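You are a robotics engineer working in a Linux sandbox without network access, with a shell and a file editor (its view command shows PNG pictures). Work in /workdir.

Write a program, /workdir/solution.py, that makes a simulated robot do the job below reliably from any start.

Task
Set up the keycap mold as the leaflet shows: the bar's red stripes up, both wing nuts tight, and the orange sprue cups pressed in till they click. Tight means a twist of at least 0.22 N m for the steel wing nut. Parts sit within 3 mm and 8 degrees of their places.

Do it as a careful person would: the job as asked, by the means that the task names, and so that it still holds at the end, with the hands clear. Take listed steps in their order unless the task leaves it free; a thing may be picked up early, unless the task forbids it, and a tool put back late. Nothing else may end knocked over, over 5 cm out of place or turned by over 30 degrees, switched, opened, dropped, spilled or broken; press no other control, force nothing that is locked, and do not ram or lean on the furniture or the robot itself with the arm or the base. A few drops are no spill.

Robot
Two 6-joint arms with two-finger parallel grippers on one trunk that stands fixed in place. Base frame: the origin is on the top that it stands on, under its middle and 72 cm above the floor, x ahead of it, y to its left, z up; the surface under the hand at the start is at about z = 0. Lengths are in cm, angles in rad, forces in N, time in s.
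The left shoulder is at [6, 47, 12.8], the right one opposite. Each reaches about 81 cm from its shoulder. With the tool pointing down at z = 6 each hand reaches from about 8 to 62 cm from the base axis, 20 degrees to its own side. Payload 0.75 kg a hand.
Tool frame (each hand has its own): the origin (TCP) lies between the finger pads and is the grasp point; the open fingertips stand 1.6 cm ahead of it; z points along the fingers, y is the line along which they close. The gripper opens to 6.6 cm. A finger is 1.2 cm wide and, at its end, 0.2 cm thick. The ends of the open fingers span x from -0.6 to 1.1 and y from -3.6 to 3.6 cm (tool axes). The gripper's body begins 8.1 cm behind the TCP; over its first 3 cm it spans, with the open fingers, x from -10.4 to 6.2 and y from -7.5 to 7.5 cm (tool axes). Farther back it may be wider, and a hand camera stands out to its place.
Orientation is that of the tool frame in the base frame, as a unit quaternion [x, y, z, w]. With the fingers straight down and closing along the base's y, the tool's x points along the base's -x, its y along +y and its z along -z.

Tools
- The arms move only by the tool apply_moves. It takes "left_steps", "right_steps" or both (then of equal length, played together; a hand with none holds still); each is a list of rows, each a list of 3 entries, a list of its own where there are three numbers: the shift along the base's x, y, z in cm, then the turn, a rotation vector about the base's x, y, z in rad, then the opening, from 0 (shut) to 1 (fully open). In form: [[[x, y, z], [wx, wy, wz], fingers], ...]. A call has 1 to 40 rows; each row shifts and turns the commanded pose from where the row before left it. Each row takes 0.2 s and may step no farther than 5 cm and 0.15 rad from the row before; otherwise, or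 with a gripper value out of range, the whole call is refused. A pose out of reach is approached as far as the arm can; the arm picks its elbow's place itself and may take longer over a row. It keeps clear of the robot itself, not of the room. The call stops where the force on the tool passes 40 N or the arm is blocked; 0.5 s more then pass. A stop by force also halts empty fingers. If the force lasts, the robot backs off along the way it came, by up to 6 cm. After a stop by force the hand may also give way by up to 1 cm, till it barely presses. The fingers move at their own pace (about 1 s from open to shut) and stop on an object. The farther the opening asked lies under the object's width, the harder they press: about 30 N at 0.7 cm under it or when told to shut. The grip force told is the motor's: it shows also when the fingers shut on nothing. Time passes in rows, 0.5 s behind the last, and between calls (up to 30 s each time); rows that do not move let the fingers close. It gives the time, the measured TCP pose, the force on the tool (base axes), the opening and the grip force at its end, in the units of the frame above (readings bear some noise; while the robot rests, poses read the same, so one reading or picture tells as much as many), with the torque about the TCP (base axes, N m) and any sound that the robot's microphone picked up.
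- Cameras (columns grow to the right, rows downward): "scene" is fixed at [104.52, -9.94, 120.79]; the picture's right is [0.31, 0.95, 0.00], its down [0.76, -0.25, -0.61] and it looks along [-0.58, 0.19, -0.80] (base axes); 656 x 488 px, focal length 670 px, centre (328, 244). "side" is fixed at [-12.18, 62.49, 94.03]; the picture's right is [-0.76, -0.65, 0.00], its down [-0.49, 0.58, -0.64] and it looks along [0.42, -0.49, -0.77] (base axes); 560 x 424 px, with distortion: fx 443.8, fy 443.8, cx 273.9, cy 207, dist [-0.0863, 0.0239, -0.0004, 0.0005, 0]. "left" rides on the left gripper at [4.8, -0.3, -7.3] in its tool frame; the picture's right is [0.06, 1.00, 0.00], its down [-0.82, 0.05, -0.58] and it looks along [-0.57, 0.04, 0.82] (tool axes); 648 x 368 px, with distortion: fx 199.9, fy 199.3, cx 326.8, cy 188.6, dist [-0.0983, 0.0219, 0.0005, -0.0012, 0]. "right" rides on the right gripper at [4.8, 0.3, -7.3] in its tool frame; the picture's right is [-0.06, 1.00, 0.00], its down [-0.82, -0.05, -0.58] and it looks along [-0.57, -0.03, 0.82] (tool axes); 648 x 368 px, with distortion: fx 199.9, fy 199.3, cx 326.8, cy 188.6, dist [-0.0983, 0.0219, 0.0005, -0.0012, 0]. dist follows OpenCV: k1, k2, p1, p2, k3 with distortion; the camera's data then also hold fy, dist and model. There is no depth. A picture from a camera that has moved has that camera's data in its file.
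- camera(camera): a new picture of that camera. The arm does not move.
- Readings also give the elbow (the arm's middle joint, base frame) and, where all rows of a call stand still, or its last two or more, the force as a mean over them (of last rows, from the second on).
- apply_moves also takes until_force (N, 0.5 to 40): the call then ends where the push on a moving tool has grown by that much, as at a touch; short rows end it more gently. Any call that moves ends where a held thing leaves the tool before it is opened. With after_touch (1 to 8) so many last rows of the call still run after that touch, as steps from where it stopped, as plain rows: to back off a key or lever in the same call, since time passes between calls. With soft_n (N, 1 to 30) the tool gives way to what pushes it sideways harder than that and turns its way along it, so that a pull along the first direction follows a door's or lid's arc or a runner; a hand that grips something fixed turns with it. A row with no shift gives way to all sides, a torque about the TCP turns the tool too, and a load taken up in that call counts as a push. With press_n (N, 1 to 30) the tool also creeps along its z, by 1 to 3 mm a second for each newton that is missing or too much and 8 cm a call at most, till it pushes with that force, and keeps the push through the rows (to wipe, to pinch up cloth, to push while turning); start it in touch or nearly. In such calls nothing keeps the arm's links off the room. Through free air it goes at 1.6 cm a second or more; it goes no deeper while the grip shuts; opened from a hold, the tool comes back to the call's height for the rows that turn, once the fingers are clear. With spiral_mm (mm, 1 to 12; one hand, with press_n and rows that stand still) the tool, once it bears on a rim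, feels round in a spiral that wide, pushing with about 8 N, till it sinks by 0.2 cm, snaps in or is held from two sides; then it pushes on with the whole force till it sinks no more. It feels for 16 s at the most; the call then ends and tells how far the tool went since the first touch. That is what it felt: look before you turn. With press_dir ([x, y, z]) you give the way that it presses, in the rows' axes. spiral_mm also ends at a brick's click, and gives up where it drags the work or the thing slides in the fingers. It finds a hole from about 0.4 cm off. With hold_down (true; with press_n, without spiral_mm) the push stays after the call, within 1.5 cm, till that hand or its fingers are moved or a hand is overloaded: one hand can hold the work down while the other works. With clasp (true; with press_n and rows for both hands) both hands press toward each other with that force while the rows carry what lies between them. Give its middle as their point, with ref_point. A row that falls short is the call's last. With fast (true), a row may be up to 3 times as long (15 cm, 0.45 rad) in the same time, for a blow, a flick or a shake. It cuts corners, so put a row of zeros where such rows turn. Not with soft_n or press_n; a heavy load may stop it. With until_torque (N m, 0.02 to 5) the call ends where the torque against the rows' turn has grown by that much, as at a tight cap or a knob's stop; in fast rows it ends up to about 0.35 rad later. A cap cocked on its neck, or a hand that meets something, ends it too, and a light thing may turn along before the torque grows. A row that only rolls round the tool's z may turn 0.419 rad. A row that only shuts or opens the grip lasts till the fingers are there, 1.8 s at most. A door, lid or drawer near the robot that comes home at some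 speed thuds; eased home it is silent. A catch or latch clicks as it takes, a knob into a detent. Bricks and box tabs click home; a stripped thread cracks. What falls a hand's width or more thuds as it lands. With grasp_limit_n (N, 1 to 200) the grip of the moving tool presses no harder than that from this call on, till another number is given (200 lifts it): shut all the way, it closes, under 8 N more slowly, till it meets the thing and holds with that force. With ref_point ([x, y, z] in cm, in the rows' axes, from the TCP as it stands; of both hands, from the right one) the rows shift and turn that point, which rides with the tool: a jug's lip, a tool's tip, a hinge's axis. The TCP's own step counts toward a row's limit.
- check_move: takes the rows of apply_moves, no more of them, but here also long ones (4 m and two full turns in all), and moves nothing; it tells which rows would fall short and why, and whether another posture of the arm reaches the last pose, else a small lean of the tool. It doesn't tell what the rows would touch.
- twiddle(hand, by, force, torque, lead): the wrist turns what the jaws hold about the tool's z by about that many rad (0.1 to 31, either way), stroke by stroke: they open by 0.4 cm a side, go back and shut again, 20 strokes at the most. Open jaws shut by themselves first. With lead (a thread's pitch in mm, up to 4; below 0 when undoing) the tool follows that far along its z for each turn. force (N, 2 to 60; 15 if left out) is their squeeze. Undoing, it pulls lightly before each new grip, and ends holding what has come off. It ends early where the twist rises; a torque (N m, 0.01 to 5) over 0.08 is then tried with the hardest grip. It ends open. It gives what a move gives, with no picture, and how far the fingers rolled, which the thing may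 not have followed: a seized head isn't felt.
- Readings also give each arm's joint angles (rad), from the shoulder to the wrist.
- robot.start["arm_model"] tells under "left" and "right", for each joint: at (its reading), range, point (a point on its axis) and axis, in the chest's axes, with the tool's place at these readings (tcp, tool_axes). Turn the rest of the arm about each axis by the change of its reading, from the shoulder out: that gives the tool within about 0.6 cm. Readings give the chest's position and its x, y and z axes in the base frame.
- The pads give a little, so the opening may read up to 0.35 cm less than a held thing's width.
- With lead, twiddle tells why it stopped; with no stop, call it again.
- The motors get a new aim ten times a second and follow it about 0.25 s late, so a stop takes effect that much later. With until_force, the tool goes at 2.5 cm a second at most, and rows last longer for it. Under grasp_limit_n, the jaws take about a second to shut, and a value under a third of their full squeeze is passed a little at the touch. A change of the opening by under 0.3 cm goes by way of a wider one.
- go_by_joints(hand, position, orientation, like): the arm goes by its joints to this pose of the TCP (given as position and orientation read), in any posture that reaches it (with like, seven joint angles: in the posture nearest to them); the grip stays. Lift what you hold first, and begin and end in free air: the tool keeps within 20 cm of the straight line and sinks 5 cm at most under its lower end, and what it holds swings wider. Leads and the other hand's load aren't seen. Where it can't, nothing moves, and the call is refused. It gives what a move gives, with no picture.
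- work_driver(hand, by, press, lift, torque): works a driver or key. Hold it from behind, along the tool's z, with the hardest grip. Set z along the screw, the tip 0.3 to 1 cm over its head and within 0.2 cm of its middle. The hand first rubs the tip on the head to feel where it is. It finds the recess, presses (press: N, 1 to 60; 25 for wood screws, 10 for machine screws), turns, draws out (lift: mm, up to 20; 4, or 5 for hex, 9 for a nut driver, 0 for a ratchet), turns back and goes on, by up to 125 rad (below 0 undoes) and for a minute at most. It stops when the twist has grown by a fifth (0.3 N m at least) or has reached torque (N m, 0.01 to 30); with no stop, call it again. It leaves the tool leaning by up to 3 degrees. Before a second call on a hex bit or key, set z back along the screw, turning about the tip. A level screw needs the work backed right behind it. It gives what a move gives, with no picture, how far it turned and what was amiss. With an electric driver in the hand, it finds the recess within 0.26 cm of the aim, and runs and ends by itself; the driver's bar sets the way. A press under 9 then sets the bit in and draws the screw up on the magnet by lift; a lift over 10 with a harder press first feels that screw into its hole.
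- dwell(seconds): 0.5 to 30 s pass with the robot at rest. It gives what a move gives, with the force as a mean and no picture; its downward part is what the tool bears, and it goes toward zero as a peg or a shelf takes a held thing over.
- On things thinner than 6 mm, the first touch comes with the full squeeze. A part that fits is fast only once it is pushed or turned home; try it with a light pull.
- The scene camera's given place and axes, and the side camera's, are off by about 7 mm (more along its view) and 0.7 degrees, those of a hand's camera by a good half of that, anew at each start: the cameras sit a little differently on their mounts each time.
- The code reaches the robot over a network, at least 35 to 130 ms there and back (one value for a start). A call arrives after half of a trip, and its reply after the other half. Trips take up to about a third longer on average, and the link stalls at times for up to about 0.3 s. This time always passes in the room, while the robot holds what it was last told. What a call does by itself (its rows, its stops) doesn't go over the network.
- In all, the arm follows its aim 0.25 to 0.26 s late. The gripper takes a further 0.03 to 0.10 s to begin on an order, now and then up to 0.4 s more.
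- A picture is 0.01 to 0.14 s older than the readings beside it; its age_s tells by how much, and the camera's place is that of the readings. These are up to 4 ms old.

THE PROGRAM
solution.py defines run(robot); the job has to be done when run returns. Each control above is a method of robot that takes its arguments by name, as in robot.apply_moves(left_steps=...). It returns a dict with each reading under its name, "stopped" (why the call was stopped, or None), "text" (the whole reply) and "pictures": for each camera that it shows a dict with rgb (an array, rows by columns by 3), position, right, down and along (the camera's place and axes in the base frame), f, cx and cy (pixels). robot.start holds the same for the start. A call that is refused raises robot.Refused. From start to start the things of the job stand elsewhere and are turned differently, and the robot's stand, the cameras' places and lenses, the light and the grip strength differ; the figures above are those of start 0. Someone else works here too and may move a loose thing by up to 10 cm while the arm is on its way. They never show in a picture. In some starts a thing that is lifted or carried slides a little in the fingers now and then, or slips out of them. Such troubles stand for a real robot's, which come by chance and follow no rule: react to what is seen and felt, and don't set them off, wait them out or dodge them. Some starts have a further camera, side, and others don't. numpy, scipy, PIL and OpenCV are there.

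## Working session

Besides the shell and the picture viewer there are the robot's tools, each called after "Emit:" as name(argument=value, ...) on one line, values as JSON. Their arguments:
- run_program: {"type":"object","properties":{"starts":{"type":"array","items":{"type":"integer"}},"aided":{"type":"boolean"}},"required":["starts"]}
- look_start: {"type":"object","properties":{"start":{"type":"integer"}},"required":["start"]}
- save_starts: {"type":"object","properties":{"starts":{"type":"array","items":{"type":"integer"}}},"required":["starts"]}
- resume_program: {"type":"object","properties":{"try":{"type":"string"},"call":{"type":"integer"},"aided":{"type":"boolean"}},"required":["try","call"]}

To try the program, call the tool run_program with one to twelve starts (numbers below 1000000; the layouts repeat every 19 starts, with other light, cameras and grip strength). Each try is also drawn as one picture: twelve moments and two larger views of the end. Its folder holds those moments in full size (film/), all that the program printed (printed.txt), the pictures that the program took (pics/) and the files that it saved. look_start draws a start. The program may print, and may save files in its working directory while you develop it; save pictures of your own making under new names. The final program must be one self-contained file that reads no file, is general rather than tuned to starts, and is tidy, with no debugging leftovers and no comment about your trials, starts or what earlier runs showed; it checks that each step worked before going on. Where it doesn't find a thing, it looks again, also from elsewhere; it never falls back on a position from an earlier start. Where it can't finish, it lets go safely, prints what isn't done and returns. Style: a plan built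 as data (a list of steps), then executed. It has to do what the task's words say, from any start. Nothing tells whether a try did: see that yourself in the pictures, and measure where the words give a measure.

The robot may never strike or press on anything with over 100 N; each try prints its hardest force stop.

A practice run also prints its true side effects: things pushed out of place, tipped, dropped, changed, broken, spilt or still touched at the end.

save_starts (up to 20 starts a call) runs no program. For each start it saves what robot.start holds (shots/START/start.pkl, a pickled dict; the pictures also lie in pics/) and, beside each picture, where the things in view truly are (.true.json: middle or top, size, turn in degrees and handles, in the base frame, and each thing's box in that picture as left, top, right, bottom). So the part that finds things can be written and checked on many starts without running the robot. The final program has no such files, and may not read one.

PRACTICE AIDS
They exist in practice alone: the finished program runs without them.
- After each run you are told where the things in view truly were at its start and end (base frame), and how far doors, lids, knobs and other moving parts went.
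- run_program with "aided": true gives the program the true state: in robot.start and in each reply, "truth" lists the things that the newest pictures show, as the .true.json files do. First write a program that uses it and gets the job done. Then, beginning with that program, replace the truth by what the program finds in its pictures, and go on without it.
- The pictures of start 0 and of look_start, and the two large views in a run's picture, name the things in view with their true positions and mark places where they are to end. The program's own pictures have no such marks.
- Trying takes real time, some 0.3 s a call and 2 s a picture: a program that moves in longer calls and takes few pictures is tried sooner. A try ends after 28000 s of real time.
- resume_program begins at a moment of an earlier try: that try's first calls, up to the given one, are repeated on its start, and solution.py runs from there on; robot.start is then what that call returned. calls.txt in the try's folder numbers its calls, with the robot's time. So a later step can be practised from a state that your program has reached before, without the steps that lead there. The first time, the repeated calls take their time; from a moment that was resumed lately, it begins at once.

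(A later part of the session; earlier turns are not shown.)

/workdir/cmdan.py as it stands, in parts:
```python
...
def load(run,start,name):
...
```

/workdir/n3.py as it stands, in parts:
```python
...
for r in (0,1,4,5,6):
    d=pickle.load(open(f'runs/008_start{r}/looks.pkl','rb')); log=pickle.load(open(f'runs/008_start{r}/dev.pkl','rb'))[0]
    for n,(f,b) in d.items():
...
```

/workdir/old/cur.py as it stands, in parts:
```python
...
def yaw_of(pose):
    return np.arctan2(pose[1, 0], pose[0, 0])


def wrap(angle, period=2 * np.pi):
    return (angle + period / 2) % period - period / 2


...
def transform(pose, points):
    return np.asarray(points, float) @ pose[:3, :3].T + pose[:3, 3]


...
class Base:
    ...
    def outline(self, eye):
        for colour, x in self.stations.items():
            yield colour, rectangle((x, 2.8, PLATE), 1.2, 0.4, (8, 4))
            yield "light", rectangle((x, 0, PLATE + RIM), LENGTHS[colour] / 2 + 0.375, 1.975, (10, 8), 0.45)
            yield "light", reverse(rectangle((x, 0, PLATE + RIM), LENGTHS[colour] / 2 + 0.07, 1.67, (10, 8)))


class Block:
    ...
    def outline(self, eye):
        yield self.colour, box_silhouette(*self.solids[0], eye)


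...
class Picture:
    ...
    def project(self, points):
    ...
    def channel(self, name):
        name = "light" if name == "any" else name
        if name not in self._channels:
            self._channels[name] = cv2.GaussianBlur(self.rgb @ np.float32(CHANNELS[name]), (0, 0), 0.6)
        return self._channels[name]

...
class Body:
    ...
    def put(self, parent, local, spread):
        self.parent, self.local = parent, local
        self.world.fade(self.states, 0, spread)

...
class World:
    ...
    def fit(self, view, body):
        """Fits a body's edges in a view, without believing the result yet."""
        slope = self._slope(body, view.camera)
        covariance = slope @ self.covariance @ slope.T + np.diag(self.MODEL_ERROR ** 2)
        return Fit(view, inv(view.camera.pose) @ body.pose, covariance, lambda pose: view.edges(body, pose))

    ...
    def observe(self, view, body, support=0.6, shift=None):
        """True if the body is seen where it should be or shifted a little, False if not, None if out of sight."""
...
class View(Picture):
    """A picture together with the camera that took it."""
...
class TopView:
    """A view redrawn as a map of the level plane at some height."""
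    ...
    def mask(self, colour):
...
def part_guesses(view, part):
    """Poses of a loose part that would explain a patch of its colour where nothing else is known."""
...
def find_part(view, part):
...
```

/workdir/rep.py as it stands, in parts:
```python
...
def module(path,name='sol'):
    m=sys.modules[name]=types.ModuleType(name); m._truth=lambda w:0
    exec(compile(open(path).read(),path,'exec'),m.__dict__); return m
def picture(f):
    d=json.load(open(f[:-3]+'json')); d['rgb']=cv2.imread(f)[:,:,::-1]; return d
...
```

```bash
cd /workdir && cat > n4.py <<'E'
from rep import *; from vw import *
import sys
m=module(sys.argv[1]); from sol import *
np.set_printoptions(precision=1,suppress=True,linewidth=200,sign=' ')
for r in (0,1,4,5,6):
    d=pickle.load(open(f'runs/008_start{r}/looks.pkl','rb'))
    for n,(f,b) in d.items():
        if n>16 or n<5: continue
        w,arm=pickle.loads(b)
        v=View(picture(f),arm.camera)
        w.observe(v,w.things[0])
        for t in w.things[:-2]:
            if not t.known: find_part(v,t)
        for t in w.things[-2:]: t.local=None
        part=t; out={}
        for pose, spread in part_guesses(v, part):
            part.put(None, pose, spread); fit=w.fit(v,part)
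            whole = sum(len(edges) for _, edges in part.shape.outline(inv(fit.pose)[:3, 3]))
            out.setdefault(str(pose[:2,3]),[]).append('%d/%d'%(fit.support*100,100*fit.count/whole))
        print(r,n,arm.name[0],'; '.join(k+' '.join(x) for k,x in out.items()))
E
python3 n4.py old/cur.py | cut -c1-330
```

```text
0 6 l [ 14.2  32.4]0/0 0/6 56/24 40/19; [ 14.8  41. ]17/65 33/47 22/78 30/50; [ 37.1  23.1]69/41 40/75 58/35 69/45; [ 45.8  27.6]45/69 58/87 36/55 55/58; [ 45.7  20.4]44/93 41/88 49/100 56/93; [ 47.   16.8]43/88 49/100 55/86 41/93; [ 54.4  30.6]39/71 40/85 59/62 63/59; [ 55.4  21.1]58/99 54/95 47/89 50/100; [ 57.   24.2]42/87 50
0 8 r [ 15.5 -39.1]17/92 21/88 17/95 15/98; [ 15.6 -22.3]7/82 42/95 37/94 31/90; [ 15.4 -15.3]23/38 42/25 36/90 53/46; [ 15.8 -28.7]11/91 23/92 27/91 16/90; [ 16.  -33.8]15/100 15/100 29/90 30/91; [ 18.7 -47.5]23/99 46/84 32/71 34/85; [ 21.7  17.1]41/63 27/100 24/99 21/100; [ 36.7  23.6]81/84 66/76 80/85 80/84; [ 37.  -41.5]51/8
0 10 l [ 37.2  31.1]52/100 48/76 68/98 68/98; [ 37.3  24.8]47/94 66/100 75/100 60/100; [ 46.2  30.4]48/89 43/91 40/99 42/99; [ 46.5  36. ]40/70 39/77 36/63 41/65; [ 47.4  17.7]32/100 34/100 34/68 29/95; [ 53.8  30.6]56/87 53/95 60/95 57/86; [ 55.3  22.8]52/89 46/94 56/98 45/100; [ 54.5  34.2]40/94 49/89 45/94 44/95; [ 55.8  36.6
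0 12 r [ 26.1 -41. ]24/89 27/93 32/100 32/94; [ 43.9 -47.3]71/20 100/16 0/13 88/17
0 14 l [ 23.9  22.6]0/1 25/68 13/79 32/51; [ 26.3  16.7]0/12 40/36 26/100 36/46; [ 36.7  31.7]41/106 53/99 71/100 73/99
0 16 l [ 21.4  29.4]0/14 0/9 33/29 17/20; [ 22.7  24. ]28/49 26/76 14/79 19/74; [ 36.1  31.9]51/89 55/66 73/87 71/87
1 6 l [ 14.6  38.1]26/78 21/83 18/93 26/77; [ 15.8  43.8]24/59 13/82 23/66 30/61; [ 37.3  23.1]65/53 66/29 72/50 71/54; [ 46.5  27.7]50/64 43/87 40/74 51/83; [ 54.8  32.3]71/65 66/75 64/71 57/73; [ 58.3  27.3]38/97 45/86 40/97 42/98
1 8 r [ 14.7 -39.4]10/95 29/87 13/87 12/99; [ 14.2 -30.1]48/28 29/43 28/82 40/53; [ 16.5 -46.8]24/100 39/85 41/89 44/85; [ 21.4 -40. ]34/87 27/97 30/100 36/88; [ 42.7 -23. ]40/92 50/99 53/97 59/96
1 10 l [ 37.1  24.4]46/96 85/100 83/100 82/100; [ 37.1  30.9]50/93 59/94 76/97 79/99; [ 37.6  33. ]76/100 48/95 77/96 76/97; [ 46.3  30.3]46/74 42/96 38/100 45/94; [ 46.4  36.8]38/73 58/23 45/43 50/70; [ 54.5  36. ]57/96 55/95 56/95 61/95; [ 59.   44.3]60/91 62/70 59/74 56/110; [ 59.4  28.7]50/100 44/85 39/85 54/95
1 12 r [ 25.4 -40.9]18/93 22/92 28/89 27/94; [ 24.7 -39.1]19/75 12/70 4/85 12/81
1 14 l [ 20.3  16. ]45/43 63/48 48/46 58/40; [ 26.1  15.8]0/13 50/55 27/89 46/61; [ 36.6  31.5]39/86 80/100 82/99 82/100
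1 16 l [ 22.5  24. ]0/0 11/81 25/74 18/64; [ 23.8  22.4]33/47 21/89 18/70 41/47; [ 28.  26.]20/62 0/18 0/0 24/45; [ 36.6  31.5]48/86 65/89 66/94 77/96
4 6 l [ 15.2  39.4]24/97 33/100 40/89 28/92; [ 15.2  21.6]29/16 55/33 44/81 41/37; [ 15.4  31.8]11/98 22/93 30/90 17/91; [ 16.9  46.1]25/77 26/69 26/71 30/73; [ 38.2  22.7]66/26 0/17 79/23 53/31; [ 47.8  19.5]55/87 47/99 61/95 54/86; [ 47.7  27.6]48/87 28/55 20/86 38/86; [ 55.6  31.3]48/78 58/84 0/1 63/97
4 8 r [ 14.9 -40. ]30/50 3/87 13/87 13/59; [ 16.2 -44.5]28/83 36/96 25/68 28/93; [ 19.1 -40.1]20/95 15/87 27/100 31/87; [ 22.4  17.3]41/60 27/97 26/100 23/67; [ 42.8 -27.5]55/91 60/93 35/88 35/91; [ 42.7 -21.4]54/97 41/95 38/91 51/98
4 10 l [ 37.6  24.5]51/95 58/100 86/100 61/100; [ 37.8  31.2]48/94 65/94 78/98 82/100; [ 47.   26.4]35/74 52/94 40/98 42/96; [ 48.   20.8]33/94 35/100 34/100 49/91; [ 47.9  37.2]40/86 34/48 32/92 42/93; [ 56.7  25.1]63/100 52/94 68/99 64/100; [ 57.4  35.2]45/85 56/90 65/88 63/95; [ 58.   39.4]55/94 57/86 51/107 50/100; [ 59.   3
4 12 r [ 26.  -40.8]24/73 17/96 28/100 20/98; [ 25.  -38.9]0/0 12/70 3/65 7/54; [ 29.2 -40.8]13/92 17/93 26/100 24/100; [ 32.9 -40.8]42/90 48/89 47/96 48/94; [ 43.7 -31. ]57/98 50/100 54/99 56/98; [ 43.1 -27.2]45/96 55/100 58/100 58/100; [ 43.1 -23.9]46/100 50/100 54/100 54/100; [ 43.6 -21.8]53/100 47/100 37/93 51/100
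4 14 l [ 20.5  15.4]38/55 44/50 39/66 26/50; [ 22.6  23.5]0/6 20/95 0/0 20/70; [ 26.8  15.5]0/12 27/21 24/92 0/14; [ 24.2  22.1]41/54 32/76 27/71 0/3; [ 37.1  31.5]47/90 57/100 79/100 82/99
4 16 l [ 23.9  22.8]18/75 22/75 50/52 38/53; [ 28.7  26.1]0/10 0/11 38/35 33/63; [ 37.2  31.5]42/85 59/100 80/97 78/95
5 6 l [ 14.6  39.7]12/83 24/84 27/93 35/82; [ 14.4  27.1]0/0 29/33 68/21 37/32; [ 15.7  43.7]22/73 9/90 26/54 29/59; [ 47.4  21.8]50/87 33/100 40/114 51/85; [ 46.8  27.9]37/65 0/13 0/2 40/50; [ 55.2  31. ]58/92 57/96 57/98 48/94; [ 56.7  27.3]55/100 56/94 62/83 50/98
5 8 r [ 13.8 -43.1]22/94 17/84 18/92 13/99; [ 15.  -39.3]24/91 32/89 17/95 24/77; [ 14.9 -27.1]19/54 25/71 27/92 16/64; [ 17.4 -47.6]33/99 21/95 50/89 37/87; [ 20.6 -40.2]52/91 51/87 25/100 52/96; [ 27.   21.3]59/31 0/14 47/50 48/49; [ 43.2 -20.7]56/97 54/97 26/93 54/98; [ 43.5 -24.8]50/98 41/93 67/33 0/10
5 10 l [ 37.1  24.7]43/118 69/100 77/100 66/99; [ 37.1  31.2]44/94 64/94 80/98 54/100; [ 47.   37.2]28/55 0/17 35/91 29/83; [ 47.7  22.9]35/90 37/98 34/94 50/89; [ 53.6  38.4]39/86 75/85 54/95 65/100; [ 56.2  22.7]52/97 57/98 39/89 60/108; [ 56.2  42.5]64/95 51/48 0/14 52/84; [ 56.6  38.2]57/100 50/110 60/74 72/99; [ 57.7  41.3]
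5 12 r [ 31.4 -41. ]32/90 63/90 35/100 41/100; [ 43.6 -32.6]46/98 47/99 47/93 37/70; [ 43.1 -30.3]45/93 56/100 50/100 54/98; [ 43.1 -25.8]41/94 56/100 49/100 52/100; [ 43.6 -21.6]43/98 44/100 30/92 46/97; [ 44.1 -30.5]43/95 48/98 50/98 52/96
5 14 l [ 20.7  15.8]0/12 0/17 32/50 36/32; [ 26.2  15.7]0/13 43/53 32/87 45/43; [ 36.7  31.7]43/87 73/100 77/99 48/92
5 16 l [ 23.7  23.1]28/74 29/77 57/39 37/50; [ 28.2  26.1]19/59 0/13 0/10 22/51; [ 36.5  31.8]53/84 51/84 81/97 82/97
6 6 l [ 14.8  38.5]21/95 18/100 38/89 35/89; [ 15.2  30.5]10/47 14/81 26/90 13/81; [ 16.3  46.4]7/87 24/85 26/85 33/73; [ 27.7  21.8]0/0 40/63 45/62 35/88; [ 37.8  22.9]88/50 69/53 78/27 83/52; [ 46.1  20.3]45/88 38/95 47/100 50/93; [ 46.1  26.9]60/77 51/54 34/96 40/95; [ 55.5  31.3]55/78 61/90 65/94 54/95; [ 56.1  26.2]38/74 59
6 8 r [ 14.7 -39.8]20/87 27/91 21/89 18/97; [ 14.8 -27.3]16/57 25/64 30/92 29/63; [ 17.1 -47.8]34/96 49/85 67/109 53/71; [ 21.1 -40.8]36/113 44/93 45/100 51/95; [ 27.7  20.7]0/12 50/56 52/63 60/49; [ 43.2 -22.9]63/21 60/98 44/97 74/30
6 10 l [ 37.8  24. ]55/96 68/100 82/100 80/100; [ 38.   30.9]48/96 59/94 78/98 65/100; [ 54.2  32.5]56/86 47/93 47/94 46/100; [ 57.8  40.9]53/87 49/87 52/84 54/100; [ 56.9  32.9]49/85 63/85 58/71 57/100; [ 58.7  35.8]52/100 57/96 64/87 53/98; [ 59.5  38.3]49/87 57/90 52/99 61/100
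6 12 r [ 24.6 -41.3]20/79 25/56 40/74 43/88; [ 30.4 -41.4]25/93 52/93 40/100 46/100
6 14 l [ 20.8  15.5]50/41 66/23 25/60 38/49; [ 22.8  23.2]10/92 33/44 33/41 43/50; [ 27.   15.2]0/12 0/14 26/97 33/17; [ 24.7  21.8]24/28 26/80 22/69 43/45; [ 37.6  31. ]42/90 56/100 79/100 79/99
6 16 l [ 24.5  22.4]32/79 26/80 42/57 32/50; [ 37.5  31.1]42/85 73/96 79/96 64/92
```

```bash
cd /workdir && cat > n4.py <<'E'
from rep import *; from vw import *
import sys
m=module(sys.argv[1]); from sol import *
np.set_printoptions(precision=1,suppress=True,linewidth=200,sign=' ')
T=[];F=[]
for r in (0,1,4,5,6):
    d=pickle.load(open(f'runs/008_start{r}/looks.pkl','rb'))
    for n,(f,b) in d.items():
        if n>16 or n<5: continue
        w,arm=pickle.loads(b)
        v=View(picture(f),arm.camera)
        w.observe(v,w.things[0])
        for t in w.things[:-2]:
            if not t.known: find_part(v,t)
        for t in w.things[-2:]: t.local=None
        part=t; out={}; top=TopView(v,.9); P=np.stack(np.indices(top.CELLS), -1) / top.SCALE + top.CORNER
        for pose, spread in part_guesses(v, part):
            part.put(None, pose, spread); fit=w.fit(v,part)
            whole = sum(len(edges) for _, edges in part.shape.outline(inv(fit.pose)[:3, 3]))
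            if fit.count<.75*whole or fit.support<.55: continue
            px=v.project(transform(fit.pose,[(0,0,1),(.55,0,1),(-.55,0,1)])).astype('f')
            l=cv2.remap(v.channel('light'),px[None],None,cv2.INTER_LINEAR)[0]
            at=(arm.camera.pose@fit.pose)[:2,3]; D=norm(P-at,axis=2); ring=(D>2.8)&(D<3.8)&top.valid
            out.setdefault(str(pose[:2,3]),[]).append((fit.support,l[0]/l[1:].min(),top.mask('board')[ring].mean(),at,np.degrees(wrap(yaw_of(arm.camera.pose@fit.pose),np.pi))))
        for k,x in out.items():
            x=max(x,key=lambda e:e[0]); (T if min(norm(x[3]-(37.3,y)) for y in(24.3,31.3))<1.8 else F).append(x)
for n,X in(('true',T),('false',F)): print(n,' '.join('%d/%d/%d'%(100*x[0],100*x[1],100*x[2])+('(%d)'%x[4] if n=='true' else '') for x in X))
E
python3 n4.py old/cur.py
```

```text
true 81/61/95(-1) 68/47/100(0) 75/15/100(1) 73/8/98(2) 73/7/100(2) 85/8/100(0) 79/41/100(0) 77/41/100(-1) 82/8/99(2) 77/7/92(1) 86/8/100(0) 82/43/100(0) 82/13/99(1) 80/7/93(1) 77/15/100(0) 80/45/100(1) 77/10/98(2) 82/10/96(1) 82/12/100(0) 78/29/100(0) 79/8/99(1) 79/6/90(0)
false 58/97/50 56/133/66 55/99/46 58/96/24 61/81/71 60/76/18 56/156/4 59/97/28 56/95/16 56/90/14 66/97/24 59/99/76 61/121/4 60/78/9 61/101/50 63/104/13 60/90/78 68/178/8 65/96/16 57/121/17 65/71/33 67/81/12 57/82/84 58/99/82 58/157/17 62/104/26 56/93/71 75/136/8 60/112/6 64/103/23 72/90/10 60/100/23 67/87/16 63/113/56 56/70/81 56/81/80 60/93/32 65/116/15 59/92/5 67/397/30 60/91/75 56/78/15 63/78/18 64/71/21 61/92/12
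```

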